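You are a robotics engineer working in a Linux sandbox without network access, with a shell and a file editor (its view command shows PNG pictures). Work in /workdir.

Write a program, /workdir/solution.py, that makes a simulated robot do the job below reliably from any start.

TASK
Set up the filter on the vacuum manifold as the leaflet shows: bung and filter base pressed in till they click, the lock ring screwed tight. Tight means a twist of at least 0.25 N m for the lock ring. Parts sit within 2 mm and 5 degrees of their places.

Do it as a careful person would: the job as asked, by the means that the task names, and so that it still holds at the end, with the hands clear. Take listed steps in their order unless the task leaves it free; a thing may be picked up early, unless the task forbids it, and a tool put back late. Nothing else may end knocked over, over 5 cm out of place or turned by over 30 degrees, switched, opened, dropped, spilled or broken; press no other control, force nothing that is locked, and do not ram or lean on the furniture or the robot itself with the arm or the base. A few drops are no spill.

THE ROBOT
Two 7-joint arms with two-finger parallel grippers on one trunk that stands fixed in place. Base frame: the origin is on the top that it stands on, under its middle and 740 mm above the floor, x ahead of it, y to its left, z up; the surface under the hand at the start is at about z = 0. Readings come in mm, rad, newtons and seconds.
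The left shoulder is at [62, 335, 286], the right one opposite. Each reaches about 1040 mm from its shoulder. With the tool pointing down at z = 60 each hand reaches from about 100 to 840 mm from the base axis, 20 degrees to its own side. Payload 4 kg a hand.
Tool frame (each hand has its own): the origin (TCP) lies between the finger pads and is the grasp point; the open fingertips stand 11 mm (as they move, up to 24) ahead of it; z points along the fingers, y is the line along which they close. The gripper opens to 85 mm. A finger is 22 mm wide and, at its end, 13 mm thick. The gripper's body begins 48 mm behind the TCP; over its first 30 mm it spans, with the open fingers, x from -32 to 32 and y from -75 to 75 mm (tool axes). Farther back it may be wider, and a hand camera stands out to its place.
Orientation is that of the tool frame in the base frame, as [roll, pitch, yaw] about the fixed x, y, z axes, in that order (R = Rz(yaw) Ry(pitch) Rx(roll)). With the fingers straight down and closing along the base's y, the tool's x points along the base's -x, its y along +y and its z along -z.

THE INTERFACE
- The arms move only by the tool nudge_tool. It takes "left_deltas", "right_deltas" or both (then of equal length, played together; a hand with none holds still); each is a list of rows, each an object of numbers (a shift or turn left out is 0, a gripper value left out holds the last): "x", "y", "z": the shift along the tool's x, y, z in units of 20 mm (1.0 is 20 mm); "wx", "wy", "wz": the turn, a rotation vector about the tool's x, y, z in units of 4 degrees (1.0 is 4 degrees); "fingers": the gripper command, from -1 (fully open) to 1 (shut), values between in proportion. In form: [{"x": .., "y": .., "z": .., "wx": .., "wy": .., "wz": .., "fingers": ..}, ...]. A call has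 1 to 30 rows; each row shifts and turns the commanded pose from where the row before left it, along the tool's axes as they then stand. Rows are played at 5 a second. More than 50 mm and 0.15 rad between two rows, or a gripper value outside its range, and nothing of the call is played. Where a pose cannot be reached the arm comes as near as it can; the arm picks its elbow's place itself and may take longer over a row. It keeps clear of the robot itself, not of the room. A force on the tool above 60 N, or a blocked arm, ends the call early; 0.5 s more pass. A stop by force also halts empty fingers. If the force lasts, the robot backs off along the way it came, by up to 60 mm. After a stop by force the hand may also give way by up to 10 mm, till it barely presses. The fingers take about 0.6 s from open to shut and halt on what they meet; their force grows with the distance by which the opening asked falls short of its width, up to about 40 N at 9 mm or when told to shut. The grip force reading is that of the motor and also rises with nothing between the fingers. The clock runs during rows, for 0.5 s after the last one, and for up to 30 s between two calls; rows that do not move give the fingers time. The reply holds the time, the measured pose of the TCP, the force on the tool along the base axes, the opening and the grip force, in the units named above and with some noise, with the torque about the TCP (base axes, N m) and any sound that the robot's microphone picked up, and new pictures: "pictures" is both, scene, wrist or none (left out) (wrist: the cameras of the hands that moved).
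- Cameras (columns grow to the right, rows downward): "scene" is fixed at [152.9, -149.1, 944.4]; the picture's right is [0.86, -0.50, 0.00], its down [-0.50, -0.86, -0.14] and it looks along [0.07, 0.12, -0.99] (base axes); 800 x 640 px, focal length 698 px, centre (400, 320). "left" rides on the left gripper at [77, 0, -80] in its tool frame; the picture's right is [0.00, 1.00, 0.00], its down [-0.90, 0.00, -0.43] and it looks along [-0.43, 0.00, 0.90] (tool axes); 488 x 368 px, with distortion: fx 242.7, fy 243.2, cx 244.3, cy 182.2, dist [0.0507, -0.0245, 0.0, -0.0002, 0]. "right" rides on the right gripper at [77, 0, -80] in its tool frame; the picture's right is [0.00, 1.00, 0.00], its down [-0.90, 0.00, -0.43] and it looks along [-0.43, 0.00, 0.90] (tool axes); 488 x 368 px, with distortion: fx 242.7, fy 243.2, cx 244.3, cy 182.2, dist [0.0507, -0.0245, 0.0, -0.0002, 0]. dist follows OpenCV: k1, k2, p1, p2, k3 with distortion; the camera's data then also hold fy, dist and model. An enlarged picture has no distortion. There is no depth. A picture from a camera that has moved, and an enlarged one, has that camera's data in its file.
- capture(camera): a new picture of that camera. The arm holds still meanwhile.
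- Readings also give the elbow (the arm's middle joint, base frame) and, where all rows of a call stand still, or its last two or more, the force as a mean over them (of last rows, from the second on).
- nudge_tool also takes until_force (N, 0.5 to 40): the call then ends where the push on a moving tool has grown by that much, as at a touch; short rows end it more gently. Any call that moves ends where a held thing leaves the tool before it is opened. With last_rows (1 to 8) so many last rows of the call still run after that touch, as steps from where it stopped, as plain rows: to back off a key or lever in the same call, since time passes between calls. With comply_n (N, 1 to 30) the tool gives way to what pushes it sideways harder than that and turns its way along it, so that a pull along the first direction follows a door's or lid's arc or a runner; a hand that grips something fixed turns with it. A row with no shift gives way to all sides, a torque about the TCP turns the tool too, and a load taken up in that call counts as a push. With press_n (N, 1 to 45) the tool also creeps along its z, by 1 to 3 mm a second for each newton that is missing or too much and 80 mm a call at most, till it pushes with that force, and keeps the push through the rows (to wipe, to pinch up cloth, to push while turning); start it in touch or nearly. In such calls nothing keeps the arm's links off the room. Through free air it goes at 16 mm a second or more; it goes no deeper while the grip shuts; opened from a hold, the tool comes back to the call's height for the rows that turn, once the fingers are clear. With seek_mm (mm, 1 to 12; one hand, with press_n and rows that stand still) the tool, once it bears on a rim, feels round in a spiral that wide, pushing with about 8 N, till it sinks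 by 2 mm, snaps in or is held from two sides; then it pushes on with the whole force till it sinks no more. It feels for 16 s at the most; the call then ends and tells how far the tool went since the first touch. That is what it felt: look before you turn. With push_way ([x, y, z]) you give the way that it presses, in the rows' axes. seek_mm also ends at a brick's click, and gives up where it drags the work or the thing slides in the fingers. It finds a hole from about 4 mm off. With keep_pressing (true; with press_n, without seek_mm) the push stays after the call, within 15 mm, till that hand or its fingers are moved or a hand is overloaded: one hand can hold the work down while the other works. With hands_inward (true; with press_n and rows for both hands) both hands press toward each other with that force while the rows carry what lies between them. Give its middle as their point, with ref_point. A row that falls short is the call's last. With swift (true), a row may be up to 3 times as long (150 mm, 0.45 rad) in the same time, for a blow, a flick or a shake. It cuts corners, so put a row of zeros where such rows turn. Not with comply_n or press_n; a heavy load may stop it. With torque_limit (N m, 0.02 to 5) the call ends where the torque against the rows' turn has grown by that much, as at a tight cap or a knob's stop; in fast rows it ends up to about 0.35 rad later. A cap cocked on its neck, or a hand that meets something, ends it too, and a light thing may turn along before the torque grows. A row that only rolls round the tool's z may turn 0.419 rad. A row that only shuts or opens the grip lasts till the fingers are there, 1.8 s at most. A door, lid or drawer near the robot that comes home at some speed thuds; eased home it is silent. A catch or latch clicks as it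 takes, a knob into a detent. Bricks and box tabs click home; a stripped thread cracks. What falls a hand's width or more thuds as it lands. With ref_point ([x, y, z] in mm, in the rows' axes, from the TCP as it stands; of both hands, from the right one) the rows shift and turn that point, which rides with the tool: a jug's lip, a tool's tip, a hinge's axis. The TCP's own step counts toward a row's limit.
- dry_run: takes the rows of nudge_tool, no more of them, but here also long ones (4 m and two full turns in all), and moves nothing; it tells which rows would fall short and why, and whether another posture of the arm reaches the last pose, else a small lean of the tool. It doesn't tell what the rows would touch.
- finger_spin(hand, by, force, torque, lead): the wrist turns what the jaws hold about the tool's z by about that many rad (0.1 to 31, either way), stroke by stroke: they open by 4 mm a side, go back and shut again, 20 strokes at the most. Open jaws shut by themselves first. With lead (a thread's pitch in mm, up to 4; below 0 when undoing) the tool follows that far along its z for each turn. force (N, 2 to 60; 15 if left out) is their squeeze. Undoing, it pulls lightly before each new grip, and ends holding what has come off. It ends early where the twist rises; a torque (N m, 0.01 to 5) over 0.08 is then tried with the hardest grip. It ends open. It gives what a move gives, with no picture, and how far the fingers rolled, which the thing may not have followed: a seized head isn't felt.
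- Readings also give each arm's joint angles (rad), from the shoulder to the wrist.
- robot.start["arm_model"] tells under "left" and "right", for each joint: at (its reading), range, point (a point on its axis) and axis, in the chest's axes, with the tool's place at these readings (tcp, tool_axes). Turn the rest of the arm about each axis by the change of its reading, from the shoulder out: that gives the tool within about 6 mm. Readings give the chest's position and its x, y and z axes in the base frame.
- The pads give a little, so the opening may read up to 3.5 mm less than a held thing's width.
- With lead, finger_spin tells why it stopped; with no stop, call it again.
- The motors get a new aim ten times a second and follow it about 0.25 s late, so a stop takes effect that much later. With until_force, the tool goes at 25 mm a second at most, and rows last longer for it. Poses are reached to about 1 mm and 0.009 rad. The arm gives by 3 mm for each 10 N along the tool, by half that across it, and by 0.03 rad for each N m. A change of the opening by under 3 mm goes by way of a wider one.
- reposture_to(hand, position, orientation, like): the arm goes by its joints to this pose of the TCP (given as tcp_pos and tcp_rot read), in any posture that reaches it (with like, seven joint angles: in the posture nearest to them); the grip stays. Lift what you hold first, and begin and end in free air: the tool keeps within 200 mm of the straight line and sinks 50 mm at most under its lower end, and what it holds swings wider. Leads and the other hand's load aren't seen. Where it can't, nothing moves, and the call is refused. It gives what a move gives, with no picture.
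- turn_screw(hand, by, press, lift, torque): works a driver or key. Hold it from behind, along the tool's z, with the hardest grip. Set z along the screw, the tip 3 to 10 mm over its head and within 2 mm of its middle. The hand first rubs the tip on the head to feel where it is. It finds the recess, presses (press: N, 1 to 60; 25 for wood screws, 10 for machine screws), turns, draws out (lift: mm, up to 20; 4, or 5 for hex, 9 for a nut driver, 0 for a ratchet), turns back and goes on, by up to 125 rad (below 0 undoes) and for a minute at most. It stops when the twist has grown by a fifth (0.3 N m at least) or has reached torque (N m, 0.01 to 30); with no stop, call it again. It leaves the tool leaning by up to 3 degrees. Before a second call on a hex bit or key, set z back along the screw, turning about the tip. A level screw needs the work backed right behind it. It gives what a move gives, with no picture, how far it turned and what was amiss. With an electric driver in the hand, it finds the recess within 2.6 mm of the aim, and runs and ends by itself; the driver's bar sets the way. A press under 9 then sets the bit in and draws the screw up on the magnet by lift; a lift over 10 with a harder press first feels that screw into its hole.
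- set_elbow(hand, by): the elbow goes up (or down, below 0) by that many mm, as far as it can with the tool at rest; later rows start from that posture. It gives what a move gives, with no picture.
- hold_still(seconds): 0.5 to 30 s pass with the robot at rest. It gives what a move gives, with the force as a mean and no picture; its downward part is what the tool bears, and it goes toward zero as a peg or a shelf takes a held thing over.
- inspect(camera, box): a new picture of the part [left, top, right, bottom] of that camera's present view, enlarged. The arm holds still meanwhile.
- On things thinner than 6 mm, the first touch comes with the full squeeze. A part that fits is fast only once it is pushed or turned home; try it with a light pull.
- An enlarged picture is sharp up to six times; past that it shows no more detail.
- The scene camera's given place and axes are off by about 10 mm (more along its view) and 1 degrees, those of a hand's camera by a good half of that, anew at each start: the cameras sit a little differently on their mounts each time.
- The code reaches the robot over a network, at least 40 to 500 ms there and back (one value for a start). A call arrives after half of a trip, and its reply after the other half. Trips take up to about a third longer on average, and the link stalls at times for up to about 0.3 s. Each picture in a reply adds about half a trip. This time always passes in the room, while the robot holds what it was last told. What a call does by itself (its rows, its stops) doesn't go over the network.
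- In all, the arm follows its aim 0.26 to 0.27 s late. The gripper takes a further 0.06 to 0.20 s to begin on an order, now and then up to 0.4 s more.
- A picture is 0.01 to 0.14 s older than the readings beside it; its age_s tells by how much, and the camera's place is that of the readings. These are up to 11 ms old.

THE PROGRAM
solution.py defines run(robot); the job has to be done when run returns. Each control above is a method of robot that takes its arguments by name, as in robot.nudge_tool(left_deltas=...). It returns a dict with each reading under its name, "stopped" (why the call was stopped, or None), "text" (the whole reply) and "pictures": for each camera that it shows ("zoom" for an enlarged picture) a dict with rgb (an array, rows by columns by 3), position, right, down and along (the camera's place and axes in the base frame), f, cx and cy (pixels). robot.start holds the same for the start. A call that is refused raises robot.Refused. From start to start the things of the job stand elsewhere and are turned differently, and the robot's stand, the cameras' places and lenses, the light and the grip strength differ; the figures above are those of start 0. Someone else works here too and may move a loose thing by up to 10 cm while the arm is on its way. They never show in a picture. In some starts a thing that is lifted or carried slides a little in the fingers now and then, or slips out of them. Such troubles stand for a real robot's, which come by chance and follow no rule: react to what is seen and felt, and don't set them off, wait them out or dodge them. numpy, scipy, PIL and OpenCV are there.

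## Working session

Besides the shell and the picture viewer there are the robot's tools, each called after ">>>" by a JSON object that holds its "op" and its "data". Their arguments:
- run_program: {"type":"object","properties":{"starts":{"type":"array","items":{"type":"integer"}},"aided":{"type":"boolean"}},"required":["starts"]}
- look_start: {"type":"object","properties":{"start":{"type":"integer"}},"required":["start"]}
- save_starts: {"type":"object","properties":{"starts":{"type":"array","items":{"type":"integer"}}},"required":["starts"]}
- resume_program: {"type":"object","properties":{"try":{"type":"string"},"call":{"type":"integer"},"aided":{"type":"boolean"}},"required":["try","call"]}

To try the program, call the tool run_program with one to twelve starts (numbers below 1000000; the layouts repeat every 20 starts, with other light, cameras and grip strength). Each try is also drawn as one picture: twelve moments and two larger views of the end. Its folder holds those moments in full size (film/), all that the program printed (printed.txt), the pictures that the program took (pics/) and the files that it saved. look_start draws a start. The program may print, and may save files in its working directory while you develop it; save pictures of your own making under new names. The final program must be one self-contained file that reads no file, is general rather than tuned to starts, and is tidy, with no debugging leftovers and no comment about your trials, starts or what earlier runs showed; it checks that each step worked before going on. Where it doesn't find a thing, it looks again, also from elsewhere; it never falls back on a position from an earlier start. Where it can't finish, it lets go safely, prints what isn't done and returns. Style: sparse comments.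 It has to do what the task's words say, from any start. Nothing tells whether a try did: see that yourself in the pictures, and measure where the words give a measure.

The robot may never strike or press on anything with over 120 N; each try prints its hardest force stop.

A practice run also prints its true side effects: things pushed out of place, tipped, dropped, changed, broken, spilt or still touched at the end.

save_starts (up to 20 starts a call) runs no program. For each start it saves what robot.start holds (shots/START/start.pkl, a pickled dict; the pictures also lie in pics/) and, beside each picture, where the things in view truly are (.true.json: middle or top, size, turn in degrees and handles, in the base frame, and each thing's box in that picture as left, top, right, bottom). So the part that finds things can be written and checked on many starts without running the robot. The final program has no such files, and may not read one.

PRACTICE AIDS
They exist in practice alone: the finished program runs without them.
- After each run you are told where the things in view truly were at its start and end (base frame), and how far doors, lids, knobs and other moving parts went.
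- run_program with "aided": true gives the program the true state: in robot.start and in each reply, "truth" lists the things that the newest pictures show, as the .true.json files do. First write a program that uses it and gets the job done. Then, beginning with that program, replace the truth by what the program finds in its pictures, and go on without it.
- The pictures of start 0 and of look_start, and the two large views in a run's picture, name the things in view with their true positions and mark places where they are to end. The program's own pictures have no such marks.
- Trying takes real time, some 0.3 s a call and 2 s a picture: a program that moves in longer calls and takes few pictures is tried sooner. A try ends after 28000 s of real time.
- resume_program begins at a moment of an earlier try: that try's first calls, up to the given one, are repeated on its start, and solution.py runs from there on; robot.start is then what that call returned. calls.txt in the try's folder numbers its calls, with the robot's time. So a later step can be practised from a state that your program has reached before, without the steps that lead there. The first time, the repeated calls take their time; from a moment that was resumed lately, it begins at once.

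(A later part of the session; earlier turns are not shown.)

```bash
cd /workdir && ls && wc -l src/*.py && cat src/a_base.py src/b_things.py
```

```text
build.py
dev.py
e1.py
ed.py
fake.py
meas.py
mont.py
pics
runs
shots
solution.py
src
start0
t10.py
t11.py
t12.py
t13.py
t2.py
t3.py
t4.py
t5.py
t6.py
t7.py
t8.py
t9.py
t_kin.py
tmp
tv.py
x0.py
x1.py
x2.py
   94 src/a_base.py
  133 src/b_things.py
  128 src/c_view.py
  145 src/d_arm.py
  119 src/e_plan.py
  424 src/f_job.py
 1043 total
"""Sets up the vacuum filter: bung, base, disc, funnel and lock ring, in the leaflet's order.

Lengths are in mm, forces in N, headings and tilts in degrees. Poses are 4 x 4 matrices.
"""
from collections import namedtuple
from itertools import product

import cv2
import numpy as np
from scipy.optimize import least_squares
from scipy.spatial.distance import cdist
from scipy.spatial.transform import Rotation

UP = np.array([0.0, 0.0, 1.0])


class Failed(Exception):
    """A step could not be done."""


def unit(v):
    return v / np.maximum(np.linalg.norm(v, axis=-1, keepdims=True), 1e-9)


def ramp(x, low, high):
    return np.clip((x - low) / (high - low), 0, 1)


def turn(vector):
    return cv2.Rodrigues(np.asarray(vector, float))[0]


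def turn_of(matrix):
    return Rotation.from_matrix(matrix).as_rotvec()


def pose(place, axes=np.eye(3)):
    T = np.eye(4)
    T[:3, :3], T[:3, 3] = axes, place
    return T


def leaning(heading, tilt=0):
    """Axes whose z leans by tilt from the vertical toward the heading."""
    return turn(UP * np.radians(heading)) @ turn([0, np.radians(tilt), 0])


def tool_axes(heading, tilt=0):
    """Fingers down, raised by tilt toward the heading; the camera is on the heading's side."""
    return leaning(heading, -tilt) @ np.diag([1.0, -1.0, -1.0])


def shifted(T, by):
    return pose(T[:3, 3] + by, T[:3, :3])


def at_height(T, z):
    return shifted(T, UP * (z - T[2, 3]))


def carried(T, points):
    return points @ T[:3, :3].T + T[:3, 3]


def tilt_of(T):
    return np.degrees(np.arccos(np.clip(T[2, 2], -1, 1)))


def heading_of(vector):
    return np.degrees(np.arctan2(vector[1], vector[0]))


def angle_between(A, B):
    return np.degrees(np.linalg.norm(turn_of(B[:3, :3] @ A[:3, :3].T)))


def between(A, B, share):
    swing = turn(share * turn_of(B[:3, :3] @ A[:3, :3].T))
    return pose(A[:3, 3] + share * (B[:3, 3] - A[:3, 3]), swing @ A[:3, :3])


def steps(start, stops, stride=30.0, swing=7.0):
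    """The poses on straight ways from start through the stops."""
    way = []
    for stop in stops:
        length = np.linalg.norm(stop[:3, 3] - start[:3, 3])
        count = int(np.ceil(max(length / stride, angle_between(start, stop) / swing, 1e-3)))
        way += [between(start, stop, k / count) for k in range(1, count + 1)]
        start = stop
    return way


def grid(low, high, step):
    return np.array(list(product(*(np.arange(a, b + 1e-6, step) for a, b in zip(low, high)))))


# ---------------------------------------------------------------- the things

class Block:
    """Room that something takes up: a box, widened by a radius round its z. Soft blocks may be empty."""

    def __init__(self, low, high, radius=0.0, T=np.eye(4), soft=False):
        self.low, self.high, self.radius, self.T, self.soft = np.array(low), np.array(high), radius, T, soft

    def placed(self, T):
        return Block(self.low, self.high, self.radius, T @ self.T)

    def gaps(self, points):
        local = (points - self.T[:3, 3]) @ self.T[:3, :3]
        out = np.maximum(self.low - local, local - self.high)
        level = np.linalg.norm(np.maximum(out[:, :2], 0), axis=1) + np.minimum(out[:, :2].max(1), 0) - self.radius
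        return np.hypot(np.maximum(level, 0), np.maximum(out[:, 2], 0)) + np.minimum(np.maximum(level, out[:, 2]), 0)


def frame(x0, x1, y0, y1, z0, z1=None):
    z1 = z0 if z1 is None else z1
    corners = np.array([[x0, y0, z0], [x1, y0, z1], [x1, y1, z1], [x0, y1, z0]], float)
    return list(zip(corners, np.roll(corners, -1, 0)))


class Shape:
    """A thing's look: a profile (radius, height) turned about z, straight edges, and where its paint is and isn't."""

    def __init__(self, paint, profile=(), edges=(), painted=(), bare=(), blocks=(), tilts=(0,), turns=(0,), spacing=2.5):
        self.paint, self.edges, self.tilts, self.turns, self.spacing = paint, edges, tilts, turns, spacing
        self.profile = np.array(profile, float).reshape(-1, 2)
        self.painted, self.bare = (np.array(points, float).reshape(-1, 3) for points in (painted, bare))
        self.radius, self.height = self.profile.max(0, initial=0)
        self.middle = UP * self.height / 2
        self.blocks = blocks or [Block((0, 0, 0), (0, 0, self.height), self.radius)]
        self.solid = np.zeros((1000, 400), np.uint8)
        if len(profile) > 2 and paint != "glass":
            cv2.fillPoly(self.solid, [np.rint(self.profile * 10).astype(np.int32) + [0, 20]], 1)
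            self.solid = cv2.erode(self.solid, np.ones((5, 5), np.uint8))

    def above(self, z):
        profile, shown = np.maximum(self.profile, (0, z)), self.profile[:, 1] > z
        return Shape(self.paint, profile[shown | np.roll(shown, 1) | np.roll(shown, -1)], spacing=self.spacing)

    def span(self, T):
        """The lowest and the highest z that it reaches in this pose."""
        middle, spread = T[2, 3] + self.profile[:, 1] * T[2, 2], self.profile[:, 0] * np.hypot(*T[:2, 2])
        return (middle - spread).min(initial=1e4), (middle + spread).max(initial=0)

    def resting(self, spot, heading, tilt, floor):
        """The pose in which it rests on the floor with its middle over the spot."""
        axes = leaning(heading, tilt)
        drop = -self.span(pose((0, 0, 0), axes))[0] if tilt else 0
        return pose([*(spot - (axes @ self.middle)[:2]), floor + drop], axes)

    def centre(self, T):
        return carried(T, self.middle)

    def in_sight(self, points, eye):
        way = points[:, None] + unit(eye - points)[:, None] * (np.arange(1, 45) ** 1.5 / 3)[:, None]
        column = np.minimum(np.hypot(way[..., 0], way[..., 1]) * 10, 399).astype(int)
        row = np.clip(way[..., 2] * 10 + 20, 0, 999).astype(int)
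        return ~self.solid[row, column].any(1)

    def outline(self, T, eye):
        """Points on the edges that the eye sees, their directions, and points on the painted faces."""
        eye = carried(np.linalg.inv(T), eye)
        points, ways, faces, lines = [], [], [self.painted], list(self.edges)
        for (r, z), (r1, z1) in zip(self.profile, np.roll(self.profile, -1, 0)):
            a = np.linspace(0, 2 * np.pi, int(2 * np.pi * r / self.spacing), endpoint=False)
            out = np.column_stack([np.cos(a), np.sin(a), 0 * a])
            points.append(out * r + UP * z)
            ways.append(out[:, [1, 0, 2]] * (-1, 1, 0))
            if abs(r1 - r) + abs(z1 - z) > 2.5 and not len(self.painted):
                faces.append(out[::2] * (r + r1) / 2 + UP * (z + z1) / 2)
            if z1 - z > 3:
                cosine = (r + (eye[2] - z) * (r1 - r) / (z1 - z)) / max(np.hypot(*eye[:2]), 1e-6)
                for side in (-1, 1) if abs(cosine) < 1 else ():
                    a = np.arctan2(eye[1], eye[0]) + side * np.arccos(cosine)
                    out = np.array([np.cos(a), np.sin(a), 0])
                    lines.append((out * r + UP * z, out * r1 + UP * z1))
        for a, b in lines:
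            count = max(1, int(np.linalg.norm(b - a) / self.spacing))
            points.append(a + (b - a) * ((np.arange(count) + 0.5) / count)[:, None])
            ways.append(np.tile(unit(b - a), (count, 1)))
        points, ways, faces = np.vstack(points), np.vstack(ways), np.vstack(faces)
        seen = self.in_sight(points, eye)
        return carried(T, points[seen]), ways[seen] @ T[:3, :3].T, carried(T, faces[self.in_sight(faces, eye)])


PORT_TOP = 66.0
PORT = [(16.95, PORT_TOP), (14.2, PORT_TOP)]
SUPPORTS = (-59, 51)
SHAPES = {
    "manifold": Shape("pale", PORT, frame(-79, 79, -44, 44, 6) + sum((frame(x, x + 8, -30, 30, 54) for x in SUPPORTS), []),
                      painted=grid((-36, -36, 6), (36, 36, 6), 18), turns=range(0, 180, 4), spacing=5,
                      blocks=[Block((-79, -44, 0), (79, 44, 8)), Block((-100, -13, 0), (100, 13, 48)),
                              *(Block((x, -30, 0), (x + 8, 30, 54)) for x in SUPPORTS)]),
    "leaflet": Shape("pale", (), [frame(0, 57.5, -210, 210, 0, 100)[k] for k in (0, 2, 3)],
                     painted=grid((6, -190, 10), (6, 190, 10), 20),
                     bare=grid((-12, -190, 0), (-12, 190, 0), 20), turns=range(-90, 91, 3), spacing=8,
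                     blocks=[Block((0, -210, -100), (150, 210, 306), T=pose((0, 0, 0), leaning(0, 30)))]),
    "stand": Shape("white", (), frame(-65.5, 65.5, -30.5, 30.5, 30), painted=grid((-60, -24, 30), (60, 24, 30), 24),
                   blocks=[Block((-65, -30, 0), (65, 30, 32))], turns=range(0, 180, 4), spacing=5),
    "port": Shape("pale", PORT, spacing=1.2),
    "bung": Shape("red", [(12, 0), (13.5, 3), (13.5, 18), (16.95, 18), (16.95, 30), (6.5, 30), (5.3, 28.8), (5.3, 0)],
                  tilts=(0, 180, 77), spacing=2),
    "base": Shape("white", [(5, 0), (5, 22), (23.45, 36), (23.45, 72), (17.1, 72), (16.5, 68), (2.85, 68), (2.85, 0)],
                  tilts=(0, 180, 90)),
    "disc": Shape("yellow", [(15.9, 0.8), (15.9, 7), (15.2, 8), (0, 8), (0, 0.8)], spacing=2),
    "funnel": Shape("glass", [(23.3, 0.3), (23.3, 4), (19.55, 4), (19.55, 85), (16.5, 85), (16.5, 1.2)],
                    tilts=(0, 180, 92.6), spacing=3),
    "ring": Shape("blue", [(28.7, 0), (28.7, 21), (20.2, 21), (20.2, 15), (24.2, 15), (24.2, 0)], tilts=(0, 180, 90)),
}

# seat: the height of its foot when put on. entry: how far it goes down after meeting the part below.
# hidden: how much of it is then out of sight. hold: the TCP's height on it when it stands upright.
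# waists: where to hold it when it lies, and when it is upside down. floors: the heights it may rest at.
Part = namedtuple("Part", "seat entry hidden hold waists floors clicks", defaults=((0,), False))
PARTS = {
    "bung": Part(48, 18, 18, 42.5, (24, 6), clicks=True),
    "base": Part(54, 24, 24, 72, (55, 45), clicks=True),
    "disc": Part(122, 4, 4, 27, (4, 4), floors=(0, 38)),
    "funnel": Part(126, 4, 30, 85, (55, 25)),
    "ring": Part(124, 72, 0, 34.5, (16, 5)),
}
RING_HOME, PITCH, TWIST = 115.0, 3.0, 0.42

# The table, the camera's post, and on either side the room that other work may take up.
ROOM = [Block((-2000, -2000, -100), (2000, 2000, 0)), Block((0, 0, 0), (0, 0, 38), 52),
        Block((-100, -26, 0), (70, 26, 106)), Block((-60, 0, 0), (0, 0, 1000), 22),
        Block((100, 245, -100), (900, 900, 110), soft=True), Block((100, -900, -100), (900, -290, 110), soft=True)]
```

```bash
cd /workdir && cat src/d_arm.py src/e_plan.py
```

```text
# ---------------------------------------------------------------- the arms

class Link:
    """The robot's controls, with its newest readings and all that it has heard."""

    def __init__(self, robot):
        self.robot, self.reading, self.sounds = robot, dict(robot.start), []

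    def call(self, control, **arguments):
        reply = getattr(self.robot, control)(**arguments)
        self.reading.update(reply)
        for line in reply["text"].splitlines():
            if line.startswith("heard:"):
                self.sounds += line.replace(",", " ").split()[1:]
        return reply

    def zoom(self, camera, middle=(0, 0), half=1e4):
        size = np.array(self.robot.start["pictures"][camera]["rgb"].shape[1::-1])
        half = np.clip(half, size.min() / 12, size / 2)
        middle = np.clip(middle, half, size - half)
        box = np.rint([*(middle - half), *(middle + half)]).astype(int).tolist()
        return self.call("inspect", camera=camera, box=box)["pictures"]["zoom"]


def hand_balls(opening):
    """The gripper, its camera and the wrist as balls (x, y, z, radius) in the tool frame."""
    tip, half = np.interp(opening, (0, 47, 70, 85), (24, 22, 17, 11)), opening / 2
    sides = [(x, half + 6.5, tip - back, 7) for x in (-5, 5) for back in (7, 20)]
    sides += [(0, half + 13, tip - 42, 14), (0, 49 + opening / 7, -42, 15), (0, 25, -45, 19), (0, 40, -72, 23), (57, 26, -152, 30)]
    middle = [(0, 0, -80, 32), (83, 0, -100, 25), (-36, 0, -102, 24), (0, 0, -112, 40)]
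    middle += [(0, 0, z, 46) for z in (-155, -205, -255, -309)]
    return np.array(middle + [(x, s * y, z, r) for x, y, z, r in sides for s in (-1, 1)], float)


def balls_at(T, balls):
    return np.column_stack([carried(T, balls[:, :3]), balls[:, 3]])


class Arm:
    def __init__(self, link, side):
        self.link, self.side, self.outward = link, side, 1 if side == "left" else -1
        start = link.robot.start
        model, chest = start["arm_model"][side], pose(start["chest position"], np.transpose(start["chest axes"]))
        self.rest, self.ranges = np.array(model["at"]), np.array(model["range"])
        self.points, self.axes = carried(chest, np.array(model["point"])), unit(model["axis"] @ chest[:3, :3].T)
        self.tool = chest @ pose(model["tcp"], Rotation.from_matrix(np.transpose(model["tool_axes"])).as_matrix())
        self.lens = start["pictures"][side]
        self.mount, self.mount_error = np.linalg.inv(self.pose) @ camera_of(self.lens), np.eye(4)
        self.force, self.load, self.grip = np.zeros(3), None, None

    def read(self, name):
        return np.array(self.link.reading[f"{self.side}_{name}"])

    @property
    def pose(self):
        return pose(self.read("tcp_pos"), Rotation.from_euler("xyz", self.read("tcp_rot")).as_matrix())

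    def links(self, q):
        """The joints' points and axes, and the tool's pose."""
        R, t, points, axes = np.eye(3), np.zeros(3), np.empty((7, 3)), np.empty((7, 3))
        for i in range(7):
            points[i], axes[i] = R @ self.points[i] + t, R @ self.axes[i]
            R = R @ turn(self.axes[i] * (q[i] - self.rest[i]))
            t = points[i] - R @ self.points[i]
        return points, axes, pose(t, R) @ self.tool

    def solve(self, q, goal):
        for _ in range(2):
            points, axes, T = self.links(q)
            J = np.vstack([np.cross(axes, T[:3, 3] - points).T / 1000, axes.T])
            error = np.r_[(goal[:3, 3] - T[:3, 3]) / 1000, turn_of(goal[:3, :3] @ T[:3, :3].T)]
            q = q + J.T @ np.linalg.solve(J @ J.T + 1e-6 * np.eye(6), error)
        return q

    def margin(self, q):
        return min((q - self.ranges[:, 0]).min(), (self.ranges[:, 1] - q).min())

    def postures(self, goal):
        """Joint angles that reach the goal with the elbow up."""
        points, axes, straight = self.links(np.zeros(7))
        shoulder, (upper, fore, hand) = points[1], np.diff([*points[[1, 3, 5], 2], straight[2, 3]])
        wrist = goal[:3, 3] - hand * goal[:3, 2]
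        span, way = np.linalg.norm(wrist - shoulder), unit(wrist - shoulder)
        if not abs(upper - fore) < span < upper + fore:
            return []
        bend = np.arccos((span ** 2 - upper ** 2 - fore ** 2) / (2 * upper * fore))
        rise = np.arctan2(fore * np.sin(bend), upper + fore * np.cos(bend))

        def zyz(M, s):
            return np.arctan2(s * M[1, 2], s * M[0, 2]), s * np.arccos(M[2, 2].clip(-1, 1)), np.arctan2(s * M[2, 1], -s * M[2, 0])

        found = []
        for swivel, s, t in product(np.radians(range(-45, 46, 15)), (1, -1), (1, -1)):
            y = turn(way * swivel) @ unit(np.cross(UP, way))
            z = turn(-y * rise) @ way
            top = np.column_stack([np.cross(y, z), y, z])
            rest = (top @ turn([0, bend, 0])).T @ goal[:3, :3] @ straight[:3, :3].T
            found.append(np.r_[zyz(top, s), bend, zyz(rest, t)] * np.round(axes[:, 1] + axes[:, 2]))
        return [self.solve(q, goal) for q in found if self.margin(q) > 0.1]

    def balls(self, q, hand, T=None):
        points, _, modelled = self.links(q)
        limbs = np.vstack([np.linspace(points[1], points[3], 6)[1:], np.linspace(points[3], points[5], 6)[1:]])
        return np.vstack([np.pad(limbs, ((0, 0), (0, 1)), constant_values=50), balls_at(modelled if T is None else T, hand)])

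    def play(self, way, opening=None, rest=0, **options):
        """Takes the tool from where it is through the poses; gives why it was stopped, if it was."""
        rows = []
        for A, B in zip([self.pose] + way, way):
            step = np.linalg.inv(A) @ B
            values = np.r_[step[:3, 3] / 20, np.degrees(turn_of(step[:3, :3])) / 4]
            rows.append(dict(zip(("x", "y", "z", "wx", "wy", "wz"), values.tolist())))
        rows += [{"x": 0.0} for _ in range(rest)]
        if opening is not None:
            rows[0]["fingers"] = float(1 - 2 * opening / 85)
        for k in range(0, len(rows), 30):
            reply = self.link.call("nudge_tool", **{f"{self.side}_deltas": rows[k:k + 30]}, **options)
            self.force = np.array(reply.get(f"{self.side}_mean force", reply[f"{self.side}_force"]))
            if reply["stopped"]:
                return reply["stopped"]

    def move(self, stops, stride=30.0, **options):
        stopped = self.play(steps(self.pose, stops, stride), rest=2, **options)
        self.check_load()
        if stopped or np.linalg.norm(self.pose[:3, 3] - stops[-1][:3, 3]) > 15:
            raise Failed(f"the {self.side} hand didn't get there ({stopped or 'out of reach'})")

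    def shift(self, by, stride=30.0, **options):
        return self.play(steps(self.pose, [shifted(self.pose, by)], stride), rest=3, **options)

    def fingers(self, opening):
        self.play([], opening, rest=1)

    def check_load(self):
        if self.load and self.read("opening") < SHAPES[self.load].radius:
            name, self.load = self.load, None
            raise Failed(f"the {name} slipped out of the fingers")

    def look(self, point, radius=1e4):
        seen = carried(np.linalg.inv(self.pose @ self.mount @ self.mount_error), point)
        scale = self.lens["f"] / max(seen[2], 1)
        picture = self.link.zoom(self.side, seen[:2] * scale + (self.lens["cx"], self.lens["cy"]), radius * scale)
        return View(picture, camera_of(picture) @ self.mount_error)


# ---------------------------------------------------------------- finding ways

Choice = namedtuple("Choice", "arm stops cost", defaults=(0.0,))
Posture = namedtuple("Posture", "pose joints")
HIGH = 340.0


def crowding(balls, blocks, others):
    """A cost for how near the balls come to the blocks and the other balls; infinite if they touch."""
    cost = 0.0
    gaps = [((block.gaps(balls[:, :3]) - balls[:, 3]).min(), block.soft) for block in blocks]
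    gaps.append(((cdist(balls[:, :3], others[:, :3]) - balls[:, 3:] - others[:, 3]).min(), False))
    for gap, soft in gaps:
        cost += max(10 - gap, 0) / 3 if soft else max(30 - gap, 0) ** 2 / 15 if gap > 1 else np.inf
    return cost


class Planner:
    """Picks among ways to do a thing the one that keeps clearest of the room and of the joints' ends."""

    def __init__(self, arms, things):
        self.arms, self.things, self.refused = arms, things, []

    def blocks(self, without=()):
        return ROOM + [block.placed(T) for name, T in self.things.items() if name not in without
                       for block in SHAPES[name].blocks]

    def others(self, arm):
        other, = (a for a in self.arms if a is not arm)
        return other.balls(other.read("joint angles"), hand_balls(other.read("opening")), other.pose)

    def ways(self, arm, goal):
        start, q = arm.pose, arm.read("joint angles")
        low = max(start[2, 3], goal[2, 3])
        yield [goal]
        for z in sorted({low, max(low, (low + HIGH) / 2), max(low, HIGH)}):
            yield [at_height(start, z), at_height(goal, z), goal]
        for z in sorted({max(low, HIGH - 80), max(low, HIGH)}):
            gate = at_height(goal, z)
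            postures = [p for p in arm.postures(gate) if not any(np.allclose(p, r, atol=0.2) for r in self.refused)]
            postures.sort(key=lambda p: np.linalg.norm(p - q) / 2 + abs(p[2]) - 4 * min(arm.margin(p), 0.7))
            for p in postures[:4]:
                yield [at_height(start, z), Posture(gate, p), goal]

    def rehearse(self, arm, q, start, stops):
        """The joint angles along the stops, or None if the arm can't follow them."""
        trace = [q]
        for stop in stops:
            if isinstance(stop, Posture):
                trace += list(np.linspace(trace[-1], stop.joints, 20)[1:])
                start = stop.pose
                continue
            for T in steps(start, [stop]):
                trace.append(arm.solve(trace[-1], T))
                if abs(trace[-1] - trace[-2]).max() > 0.4 or arm.margin(trace[-1]) < min(0.07, arm.margin(q) - 0.01):
                    return None
            start = stop
        return np.array(trace)

    def plan(self, choices, opening, touching=()):
        """The best choice and the way to its first stop. Its stops may come near the things named in touching."""
        hand = hand_balls(opening)
        blocks, fewer = self.blocks([arm.load for arm in self.arms]), self.blocks(touching)
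        others = {arm: self.others(arm) for arm in self.arms}
        ranked = []
        for choice in choices:
            balls = np.vstack([balls_at(T, hand) for T in steps(choice.stops[0], choice.stops, 15)])
            ranked.append((choice.cost + crowding(balls, fewer, others[choice.arm]), choice))
        ranked.sort(key=lambda r: r[0] + angle_between(r[1].arm.pose, r[1].stops[0]) / 30)
        best, worked = (np.inf, None, None), 0
        for cost, choice in ranked:
            arm, stops = choice.arm, choice.stops
            if cost >= best[0] or worked > 15 or not arm.postures(stops[-1]):
                continue
            laden = hand
            if arm.load:
                shape = SHAPES[arm.load]
                load = [(0, 0, k * shape.height, np.hypot(shape.radius, shape.height / 4)) for k in (0.25, 0.75)]
                laden = np.vstack([hand, balls_at(arm.grip, np.array(load))])
            for way in self.ways(arm, stops[0]):
                by_joints = any(isinstance(stop, Posture) for stop in way)
                if cost + 15 * by_joints >= best[0]:
                    break
                there = self.rehearse(arm, arm.read("joint angles"), arm.pose, way)
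                work = None if there is None else self.rehearse(arm, there[-1], stops[0], stops)
                if work is None:
                    continue
                balls = [arm.balls(q, laden) for q in there[min(2, len(there) - 1):]]
                balls += [arm.balls(q, hand[:0]) for q in work]
                total = (cost + 15 * by_joints + crowding(np.vstack(balls), blocks, others[arm])
                         + 2 * np.linalg.norm(np.diff(there, axis=0), axis=1).sum()
                         + 150 * max(0.5 - arm.margin(work), 0) ** 2 + 20 * max(0.3 - arm.margin(there), 0)
                         + max(600 - arm.links(work[-1])[0][3, 2], 0) / 20)
                worked += total < np.inf
                best = min(best, (total, choice, way), key=lambda b: b[0])
        if best[1] is None:
            raise Failed("there is no free way for the hand")
        return best[1:]

    def travel(self, choices, opening=None, touching=()):
        """Brings an arm to the first stop of the best choice, which it gives."""
        for _ in range(4):
            choice, way = self.plan(choices, opening or choices[0].arm.read("opening"), touching)
            arm = choice.arm
            if len(way) > 1 and isinstance(way[1], Posture):
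                gate, joints = way[1]
                arm.move(way[:1])
                try:
                    arm.link.call("reposture_to", hand=arm.side, position=gate[:3, 3].tolist(), like=joints.tolist(),
                                  orientation=Rotation.from_matrix(gate[:3, :3]).as_euler("xyz").tolist())
                except arm.link.robot.Refused:
                    self.refused.append(joints)
                    continue
                way = way[2:]
            arm.move(way, opening=opening)
            return choice
        raise Failed("the arm can't change its posture")
```

```bash
cd /workdir && cat src/f_job.py
```

```text
# ---------------------------------------------------------------- the job

BENCH = np.array([(-20, -360), (600, 380)])
STATIONS = grid((140, -200), (400, 260), 230)
HEADINGS = range(0, 360, 15)
# Turns of the hand, and the port's place in the tool frame, for finding how a hand's camera sits.
SIGHTS = [(0, (20, 0, 190)), (-80, (20, 50, 170)), (-80, (0, -15, 70)), (0, (-20, 10, 55)), (80, (5, 10, 70)),
          (80, (25, -55, 170))]
PECKS = [np.zeros(3)] + [leaning(a)[:, 0] * r for r, n in ((0.7, 6), (1.4, 10)) for a in np.arange(n) * 360 / n]
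STROKE, RING_GRIP = 45.0, 25.0


def best_of(fits):
    return max(fits, key=lambda fit: fit[0])


class Job:
    def __init__(self, robot):
        self.link = Link(robot)
        self.arms = [Arm(self.link, side) for side in ("left", "right")]
        self.things, self.stack, self.scene_error = {}, [], np.zeros(3)
        self.planner = Planner(self.arms, self.things)
        self.travel = self.planner.travel
        self.axis, self.tight, self.heard_before = None, False, 0

    # Finding things

    def park(self, arm):
        place = (430, 440 * arm.outward, 410)
        if np.linalg.norm(arm.pose[:3, 3] - place) > 20:
            self.travel([Choice(arm, [pose(place, tool_axes(h * arm.outward))]) for h in (-60, -30, 0)], 85)

    def loose(self):
        return [name for name in PARTS if name not in self.stack]

    def notice(self, view, names, area, wanted=None):
        """Looks for the things over the area; gives the names of those that it sees."""
        seen = []
        for name in names:
            shape = SHAPES[name]
            step = 1.2 * shape.spacing
            spots = grid(*area, step)
            if name != "leaflet" and "leaflet" in self.things:
                local = carried(np.linalg.inv(self.things["leaflet"]), np.pad(spots, ((0, 0), (0, 1))))
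                spots = spots[(local[:, 0] < -5) | (abs(local[:, 1]) > 220)]
            fit = view.fit(shape, self.things[name], reach=6) if name in self.things else (0, None)
            floors = PARTS[name].floors if name in PARTS else (0,)
            aside = name in self.things and name != wanted
            for tilts in (shape.tilts[:2], () if aside else shape.tilts[2:]):
                if tilts and len(spots) and (fit[0] < SURE or (name == wanted and name in PARTS and 0 in tilts)):
                    found = view.search(shape, spots, step, floors, tilts)
                    fit = fit if aside and found[0] < SURE else best_of([fit, found])
            if fit[0] > SEEN:
                self.things[name] = fit[1]
                seen.append(name)
        return seen

    def survey(self, names, wanted=None):
        for arm in self.arms:
            self.park(arm)
        picture = self.link.zoom("scene")
        return self.notice(View(picture, shifted(camera_of(picture), -self.scene_error)), names, BENCH, wanted)

    def look_for(self, name, choices=()):
        """Brings a hand over the thing: by one of the choices or else from place to place; gives that arm."""
        names = [name] + [n for n in self.loose() + ["stand"] if n != name and name in PARTS]
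        last = self.things[name][:2, 3] if name in self.things else STATIONS.mean(0)
        for spot in [None] * bool(choices) + sorted(STATIONS, key=lambda s: np.linalg.norm(s - last)):
            if spot is not None:
                arm = self.arms[int(spot[1] < 0)]
                self.park(self.arms[int(spot[1] >= 0)])
                choices = [Choice(arm, [pose((*spot, 290), tool_axes(h))]) for h in HEADINGS[::2]]
            arm = self.travel(choices, 85).arm
            under = at_height(arm.pose @ pose((15, 0, 0)), 0)[:3, 3]
            if name in self.notice(arm.look(under), names, under[:2] + [[-170], [170]], name):
                return arm
            self.things.pop(name, None)
        raise Failed(f"the {name} is nowhere to be seen")

    def find_port(self):
        """Finds the port, and by it how the cameras really sit."""
        for arm in self.arms:
            arm.move([shifted(arm.pose, UP * 60)], opening=85)
        from_scene = "manifold" in self.survey(["leaflet", "manifold"])
        if not from_scene:
            self.look_for("manifold")
        first_guess = self.things["manifold"][:3, 3]
        port, sights = first_guess + UP * PORT_TOP, []
        for arm, other in (self.arms, self.arms[::-1]):
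            self.park(other)
            ahead = heading_of(port - arm.points[1])
            for swing, place in SIGHTS:
                self.travel([Choice(arm, [pose(port, tool_axes(ahead + swing + more)) @ pose(-np.array(place))], abs(more))
                             for more in (0, -20, 20, -40, 40)])
                if not sights:
                    if not self.notice(arm.look(port, 150), ["manifold"], port[:2] + [[-60], [60]], "manifold"):
                        self.look_for("manifold")
                    port = self.things["manifold"][:3, 3] + UP * PORT_TOP
                view = arm.look(port, 36)
                score, T = view.search(SHAPES["port"], grid(port[:2] - 18, port[:2] + 18, 1.5), 1.5, (-8, -4, 0, 4, 8))
                if T is not None:
                    score, T = view.fit(SHAPES["port"], T, (50, 50, 30, 1e-4, 1e-4, 1), reach=1.2)
                if score > SEEN:
                    sights.append((arm, arm.pose, unit(T[:3, 3] + UP * PORT_TOP - view.eye) @ view.axes))
                    port, misses = self.adjust_cameras(port, sights)
            if not sights or sum(s[0] is arm and miss < 0.6 for s, miss in zip(sights, misses)) < 4:
                raise Failed(f"the {arm.side} hand doesn't see the port well")
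        self.axis = port * (1, 1, 0)
        self.things["port"], self.things["manifold"] = pose(self.axis), pose(self.axis, self.things["manifold"][:3, :3])
        self.scene_error = (first_guess - self.axis) * from_scene
        if "leaflet" in self.things:
            self.things["leaflet"] = shifted(self.things["leaflet"], -self.scene_error)

    def adjust_cameras(self, port, sights):
        """Sets the cameras' mount errors so that all lines of sight meet in the port; gives it and how far each misses."""
        def misses(x):
            for arm, error in zip(self.arms, x[2:].reshape(2, 6)):
                arm.mount_error = pose(4 * error[:3], turn(0.007 * error[3:]))
            seen = [(carried(np.linalg.inv(T @ arm.mount @ arm.mount_error), np.r_[x[:2], PORT_TOP]), way)
                    for arm, T, way in sights]
            return np.array([np.cross(point, way) for point, way in seen])

        x = least_squares(lambda x: np.r_[misses(x).ravel() / 0.1, x[2:]], np.r_[port[:2], np.zeros(12)],
                          loss="soft_l1", f_scale=2).x
        return np.r_[x[:2], PORT_TOP], np.linalg.norm(misses(x), axis=1)

    # Handling parts

    def grips(self, name, arms):
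        """The choices for taking the part as it lies, each with a stop over it and the grip."""
        T, part = self.things[name], PARTS[name]
        tilt, along = tilt_of(T), heading_of(T[:3, 2])
        if tilt < 45:
            grips = [pose(carried(T, UP * (part.hold - 20)) + UP * 20, tool_axes(h)) for h in HEADINGS]
        else:
            leans = (product(HEADINGS[::2], (-30, -45, 45, 60)) if tilt > 135 else
                     [(along, -30), (along, -45), (along + 180, 45), (along + 180, 60)])
            point = carried(T, UP * part.waists[int(tilt > 135)])
            grips = [pose(point, tool_axes(*lean)) @ pose(UP * -15) for lean in leans]
        return [Choice(arm, [at_height(G, SHAPES[name].span(T)[1] + 48), G]) for G in grips for arm in arms]

    def near_stack(self, name):
        on_stack = np.linalg.norm(self.things[name][:2, 3] - self.axis[:2]) < 20
        return [name] + ["port", *self.stack] * int(on_stack)

    def take(self, name):
        shape = SHAPES[name]
        opening = 2 * shape.radius + 14
        self.survey(["stand"] + self.loose(), name)
        choices = []
        if name in self.things:
            arm, (_, G), _ = self.planner.plan(self.grips(name, self.arms), opening, self.near_stack(name))[0]
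            over = at_height(pose(shape.centre(self.things[name])), 250)[:3, 3]
            choices = [Choice(arm, [pose(over, tool_axes(h))], angle_between(G, tool_axes(h)) / 5) for h in HEADINGS]
        arm = self.look_for(name, choices)
        stops = self.travel(self.grips(name, [arm]), opening, self.near_stack(name)).stops
        expected = self.things[name]
        score, T = arm.look(shape.centre(expected), np.hypot(shape.radius, shape.height / 2) + 10).fit(shape, expected)
        if score < SEEN:
            raise Failed(f"the {name} is no longer where it was")
        self.things[name] = T
        over, G = (T @ np.linalg.inv(expected) @ stop for stop in stops)
        for share in (0.3, 0.8, 1, 1):
            arm.move([between(over, G, share)], stride=5, until_force=5)
        arm.fingers(0)
        if not 1.4 * shape.radius < arm.read("opening") < 2 * shape.radius + 3:
            arm.fingers(opening)
            raise Failed(f"the fingers missed the {name}")
        held = np.linalg.inv(arm.pose) @ T
        arm.load, arm.grip = name, pose(held[:3, 3] * (1, 0, 1), turn([0, np.arctan2(held[0, 2], held[2, 2]), 0]))
        del self.things[name]
        arm.move([shifted(arm.pose, UP * 15)], stride=5)
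        arm.move([shifted(arm.pose, UP * 70)])
        return arm

    def gauge_grip(self, arm):
        """Looks how the part now sits in the fingers."""
        shape, T = SHAPES[arm.load], arm.pose @ arm.grip
        view = arm.look(shape.centre(T), np.hypot(shape.radius, shape.height / 2) + 15)
        score, T = best_of(view.fit(shape, shifted(T, UP * -slid), (0.05, 0.3, 3, 1e-4, 1e-4, 1e-4), 1.2, arm.pose[:3, :3])
                           for slid in range(0, 13, 2))
        if score > SEEN:
            arm.grip = np.linalg.inv(arm.pose) @ T

    def holding(self, arm, foot, spin=0, along=UP):
        """The hand's pose that puts the held part's foot there, with its axis turned the shortest way to along."""
        axes = (arm.pose @ arm.grip)[:3, :3]
        swing = unit(np.cross(axes[:, 2], along)) * np.arccos(np.clip(axes[:, 2] @ along, -1, 1))
        return pose(foot, leaning(spin) @ turn(swing) @ axes) @ np.linalg.inv(arm.grip)

    def let_go(self, arm, push=0.0):
        """Takes the load off the part, opens and goes up."""
        name, arm.load = arm.load, None
        self.things[name] = arm.pose @ arm.grip
        arm.shift(np.r_[0.3 * arm.force[:2], 0.3 * max(push, 0)])
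        arm.fingers(2 * SHAPES[name].radius + 12)
        arm.move([at_height(arm.pose, max(arm.pose[2, 3], SHAPES[name].span(self.things[name])[1]) + 45)], stride=15)

    def put_down(self, arm):
        """Sets the held part on a free spot, a quarter turn nearer to upright if it isn't."""
        shape = SHAPES[arm.load]
        self.gauge_grip(arm)
        along = UP if tilt_of(arm.pose @ arm.grip) < 135 else -unit(arm.pose[:3, 2] * (1, 1, 0))
        spots = np.pad(grid((140, -220), (460, 220), 20), ((0, 0), (0, 1)))
        room = np.min([block.gaps(spots + UP * 5) for block in self.planner.blocks()[1:]], axis=0)
        choices = []
        for _ in range(5):
            spot = spots[(np.minimum(room, 130) - np.linalg.norm(spots - (arm.pose[:3, 3] * (1, 1, 0)), axis=1) / 10).argmax()]
            for spin in HEADINGS[::2]:
                G = self.holding(arm, spot, spin, along)
                G = shifted(G, spot - shape.centre(G @ arm.grip) * (1, 1, 0) - UP * shape.span(G @ arm.grip)[0])
                choices.append(Choice(arm, [shifted(G, UP * 90), G], 0.2 * max(110 - room[(spots == spot).all(1)][0], 0)))
            room[np.linalg.norm(spots - spot, axis=1) < 70] = 0
        G = self.travel(choices).stops[-1]
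        for gap in (15, 5):
            arm.move([shifted(G, UP * gap)], stride=5, until_force=4)
        self.sink(arm, G[2, 3] - 6, lambda: 1.5)
        self.let_go(arm)

    def sink(self, arm, z, limit):
        """Lowers the hand toward z, giving way sideways, till it pushes with limit(); gives that push."""
        tare, force, touching = arm.force, np.zeros(3), False
        for _ in range(60):
            left = arm.pose[2, 3] - z
            if left < 0.2 or force[2] > limit():
                break
            give = 0.25 * force[:2] * (np.linalg.norm(force[:2]) > 0.6)
            if touching or left < 4:
                stopped = arm.shift(np.r_[give, -0.7])
            else:
                stopped = arm.shift(np.r_[give, -min(left - 3.5, 12)], stride=1, until_force=2.5)
            arm.check_load()
            force = arm.force - tare
            touching = stopped or force[2] > 1
        return force[2]

    def put_on(self, arm):
        name = arm.load
        part = PARTS[name]
        # The ring is let go a little over its thread, where the palm comes near the funnel's rim.
        foot = self.axis + UP * (part.seat + 9.5 * (name == "ring"))
        homes = [self.holding(arm, foot, spin) for spin in HEADINGS]
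        self.travel([Choice(arm, [shifted(G, UP * (part.entry + 45)), G]) for G in homes], touching=["port", *self.stack])
        heard = len(self.link.sounds)
        for k, peck in enumerate(PECKS):
            if k % 6 == 0:
                arm.move([self.holding(arm, foot + UP * (part.entry + 45))], stride=10)
                self.gauge_grip(arm)
            home = self.holding(arm, foot + peck)
            for gap in (20, 11, 6, 3.5, 2)[3 * bool(k % 6):]:
                arm.move([shifted(home, UP * (part.entry + gap))], stride=5, until_force=3)

            def entered():
                return arm.pose[2, 3] - home[2, 3] < part.entry - 2.2

            push = self.sink(arm, home[2, 3] - 1.5 - 3 * part.clicks, lambda: 8 if entered() and part.clicks else 3.5)
            if entered() and arm.pose[2, 3] - home[2, 3] < 3 and (not part.clicks or "snap" in self.link.sounds[heard:]):
                break
            arm.move([shifted(home, UP * (part.entry + 6))], stride=3)
        else:
            raise Failed(f"the {name} doesn't go on")
        self.let_go(arm, push)
        if not self.sits(arm, name, part.seat):
            raise Failed(f"the {name} doesn't sit right")
        self.stack.append(name)

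    def sits(self, arm, name, z):
        """Looks whether the part stands straight on the stack, with its foot at z."""
        top = max(SHAPES[n].span(self.things[n])[1] for n in [name] + self.stack)
        self.travel([Choice(arm, [pose(self.axis + UP * (top + 45), tool_axes(h)) @ pose((45, 0, 0))]) for h in HEADINGS], 85)
        shape = SHAPES[name].above(PARTS[name].hidden)
        view = arm.look(self.axis + UP * (z + (shape.height + PARTS[name].hidden) / 2), 50)
        score, T = best_of(view.fit(shape, pose(self.axis + UP * (z + more)), (0.3, 0.3, 5, 0.01, 0.01, 1e-3), 1.5)
                           for more in range(0, 11, 2))
        if score > SEEN:
            self.things[name] = T
        return score > SEEN and abs(T[2, 3] - z) < 1.8 and tilt_of(T) < 4

    def add_part(self):
        arm = self.take(self.loose()[0])
        tilt = tilt_of(arm.pose @ arm.grip)
        # The base would hardly stay standing on its stem, so it goes from lying straight into the bung.
        if tilt < 45 or (tilt < 135 and arm.load == "base"):
            self.put_on(arm)
        else:
            self.put_down(arm)

    # Screwing

    def from_side(self, heading, tilt, z, back=0.0):
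        return pose(self.axis + UP * z - leaning(heading)[:, 0] * back, tool_axes(heading, tilt))

    def screwed(self, T, degrees):
        """The pose after a right-hand turn down the stack's thread."""
        return pose(self.axis - UP * PITCH * degrees / 360, leaning(-degrees)) @ shifted(T, -self.axis)

    def side_grips(self, arms, tilts, z, back=0.0, swings=()):
        grips = [(self.from_side(h, tilt, z, back), abs(tilt - tilts[0])) for h in range(0, 360, 10) for tilt in tilts]
        return [Choice(arm, [G @ pose(UP * -75), G, *(self.screwed(G, s) for s in swings)], cost)
                for G, cost in grips for arm in arms]

    def reach_in(self, choices, opening):
        arm, stops, _ = self.travel(choices, opening, ["port", *self.stack])
        for share in (0.4, 0.8, 1, 1):
            arm.move([between(*stops[:2], share)], stride=5, until_force=5)
        return arm, stops[1]

    def back_out(self, arm, opening):
        arm.fingers(opening)
        arm.move([arm.pose @ pose(UP * -75)], stride=10)

    def twist(self, arm, holder):
        """The twist between the two hands, about the stack."""
        return (arm.read("moment")[2] - holder.read("moment")[2]) / 2

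    def screw(self, arm, holder, start):
        """Turns the ring stroke by stroke, gently till it binds and then by degrees till it is tight."""
        z, binding = self.things["ring"][2, 3], False
        for _ in range(45):
            begin = at_height(start, z + RING_GRIP)
            arm.move([self.screwed(begin, angle_between(begin, arm.pose) * k) for k in (0.75, 0.5, 0.25, 0)], opening=66)
            arm.move([begin])
            arm.fingers(0 if binding else 53)
            if not 50 < arm.read("opening") < 61:
                raise Failed("the fingers missed the ring")
            if binding:
                for _ in range(20):
                    arm.play([self.screwed(arm.pose, 1)], rest=3)
                    if self.twist(arm, holder) > TWIST:
                        arm.play([], rest=3)
                        if self.twist(arm, holder) > TWIST - 0.04:
                            return
                binding = False
            else:
                binding = arm.play([self.screwed(arm.pose, a) for a in np.linspace(0, STROKE, 19)[1:]], torque_limit=0.18)
                binding = binding or self.twist(arm, holder) > 0.18
                z = max(z - PITCH * angle_between(begin, arm.pose) / 360, RING_HOME)
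            arm.fingers(66)
        raise Failed("the ring doesn't get tight")

    def tighten(self):
        """One hand holds the base, which would turn along, while the other screws the ring down."""
        for arm in self.arms:
            self.park(arm)
        strokes = self.side_grips(self.arms, (65, 57), RING_HOME + RING_GRIP + 3, 8, np.linspace(0, STROKE, 4))
        arm = self.planner.plan(strokes, 70, ["port", *self.stack])[0].arm
        holder, _ = self.reach_in(self.side_grips([a for a in self.arms if a is not arm], (72, 65), 90), 64)
        try:
            holder.fingers(0)
            if not 42 < holder.read("opening") < 51:
                raise Failed("the fingers missed the base")
            _, start = self.reach_in([c for c in strokes if c.arm is arm], 72)
            try:
                self.screw(arm, holder, start)
            finally:
                self.back_out(arm, 72)
            self.park(arm)
            holder.shift(UP * 0)
            holder.shift(UP * 0.3 * self.sink(holder, holder.pose[2, 3] - 8, lambda: 8))
        finally:
            self.back_out(holder, 64)
        self.tight = self.sits(holder, "ring", RING_HOME)
        if not self.tight:
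            raise Failed("the ring isn't down on its thread")

    def latched(self):
        """A latch snaps as it takes and pops as it lets go."""
        return self.link.sounds.count("snap") - self.link.sounds.count("pop") >= 2

    def click_bung(self):
        """Pinches the bung's head under the base, eases it up and presses it in again."""
        arm, grip = self.reach_in(self.side_grips(self.arms, (60,), 80, back=24), 46)
        try:
            arm.fingers(0)
            if not 29 < arm.read("opening") < 36:
                raise Failed("the fingers missed the bung")
            arm.shift(UP * 3, stride=1)
            push = self.sink(arm, grip[2, 3] - 6, lambda: 6)
            arm.shift(np.r_[0.3 * arm.force[:2], 0.2 * push])
        finally:
            self.back_out(arm, 46)
        if not self.latched():
            raise Failed("the bung didn't click")

    # The order of things

    def clear_hands(self):
        for arm in self.arms:
            if arm.load:
                self.put_down(arm)
            self.park(arm)

    def next_step(self):
        if self.axis is None:
            return self.find_port
        if self.loose():
            return self.add_part
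        if not self.tight:
            return self.tighten
        return None if self.latched() else self.click_bung

    def do(self):
        troubles = 0
        for _ in range(40):
            step = self.next_step()
            try:
                self.clear_hands()
                if step is None:
                    break
                step()
            except (Failed, self.link.robot.Refused) as trouble:
                print(f"Trouble: {trouble}.")
                troubles += 1
                if troubles > 10:
                    break
        undone = ([f"the {name} isn't on" for name in self.loose()] + ["the ring isn't tight"] * (not self.tight)
                  + ["the bung or the base isn't clicked in"] * (not self.latched()))
        print("Not done: " + "; ".join(undone) + "." if undone else "The filter is set up.")


def run(robot):
    Job(robot).do()
```

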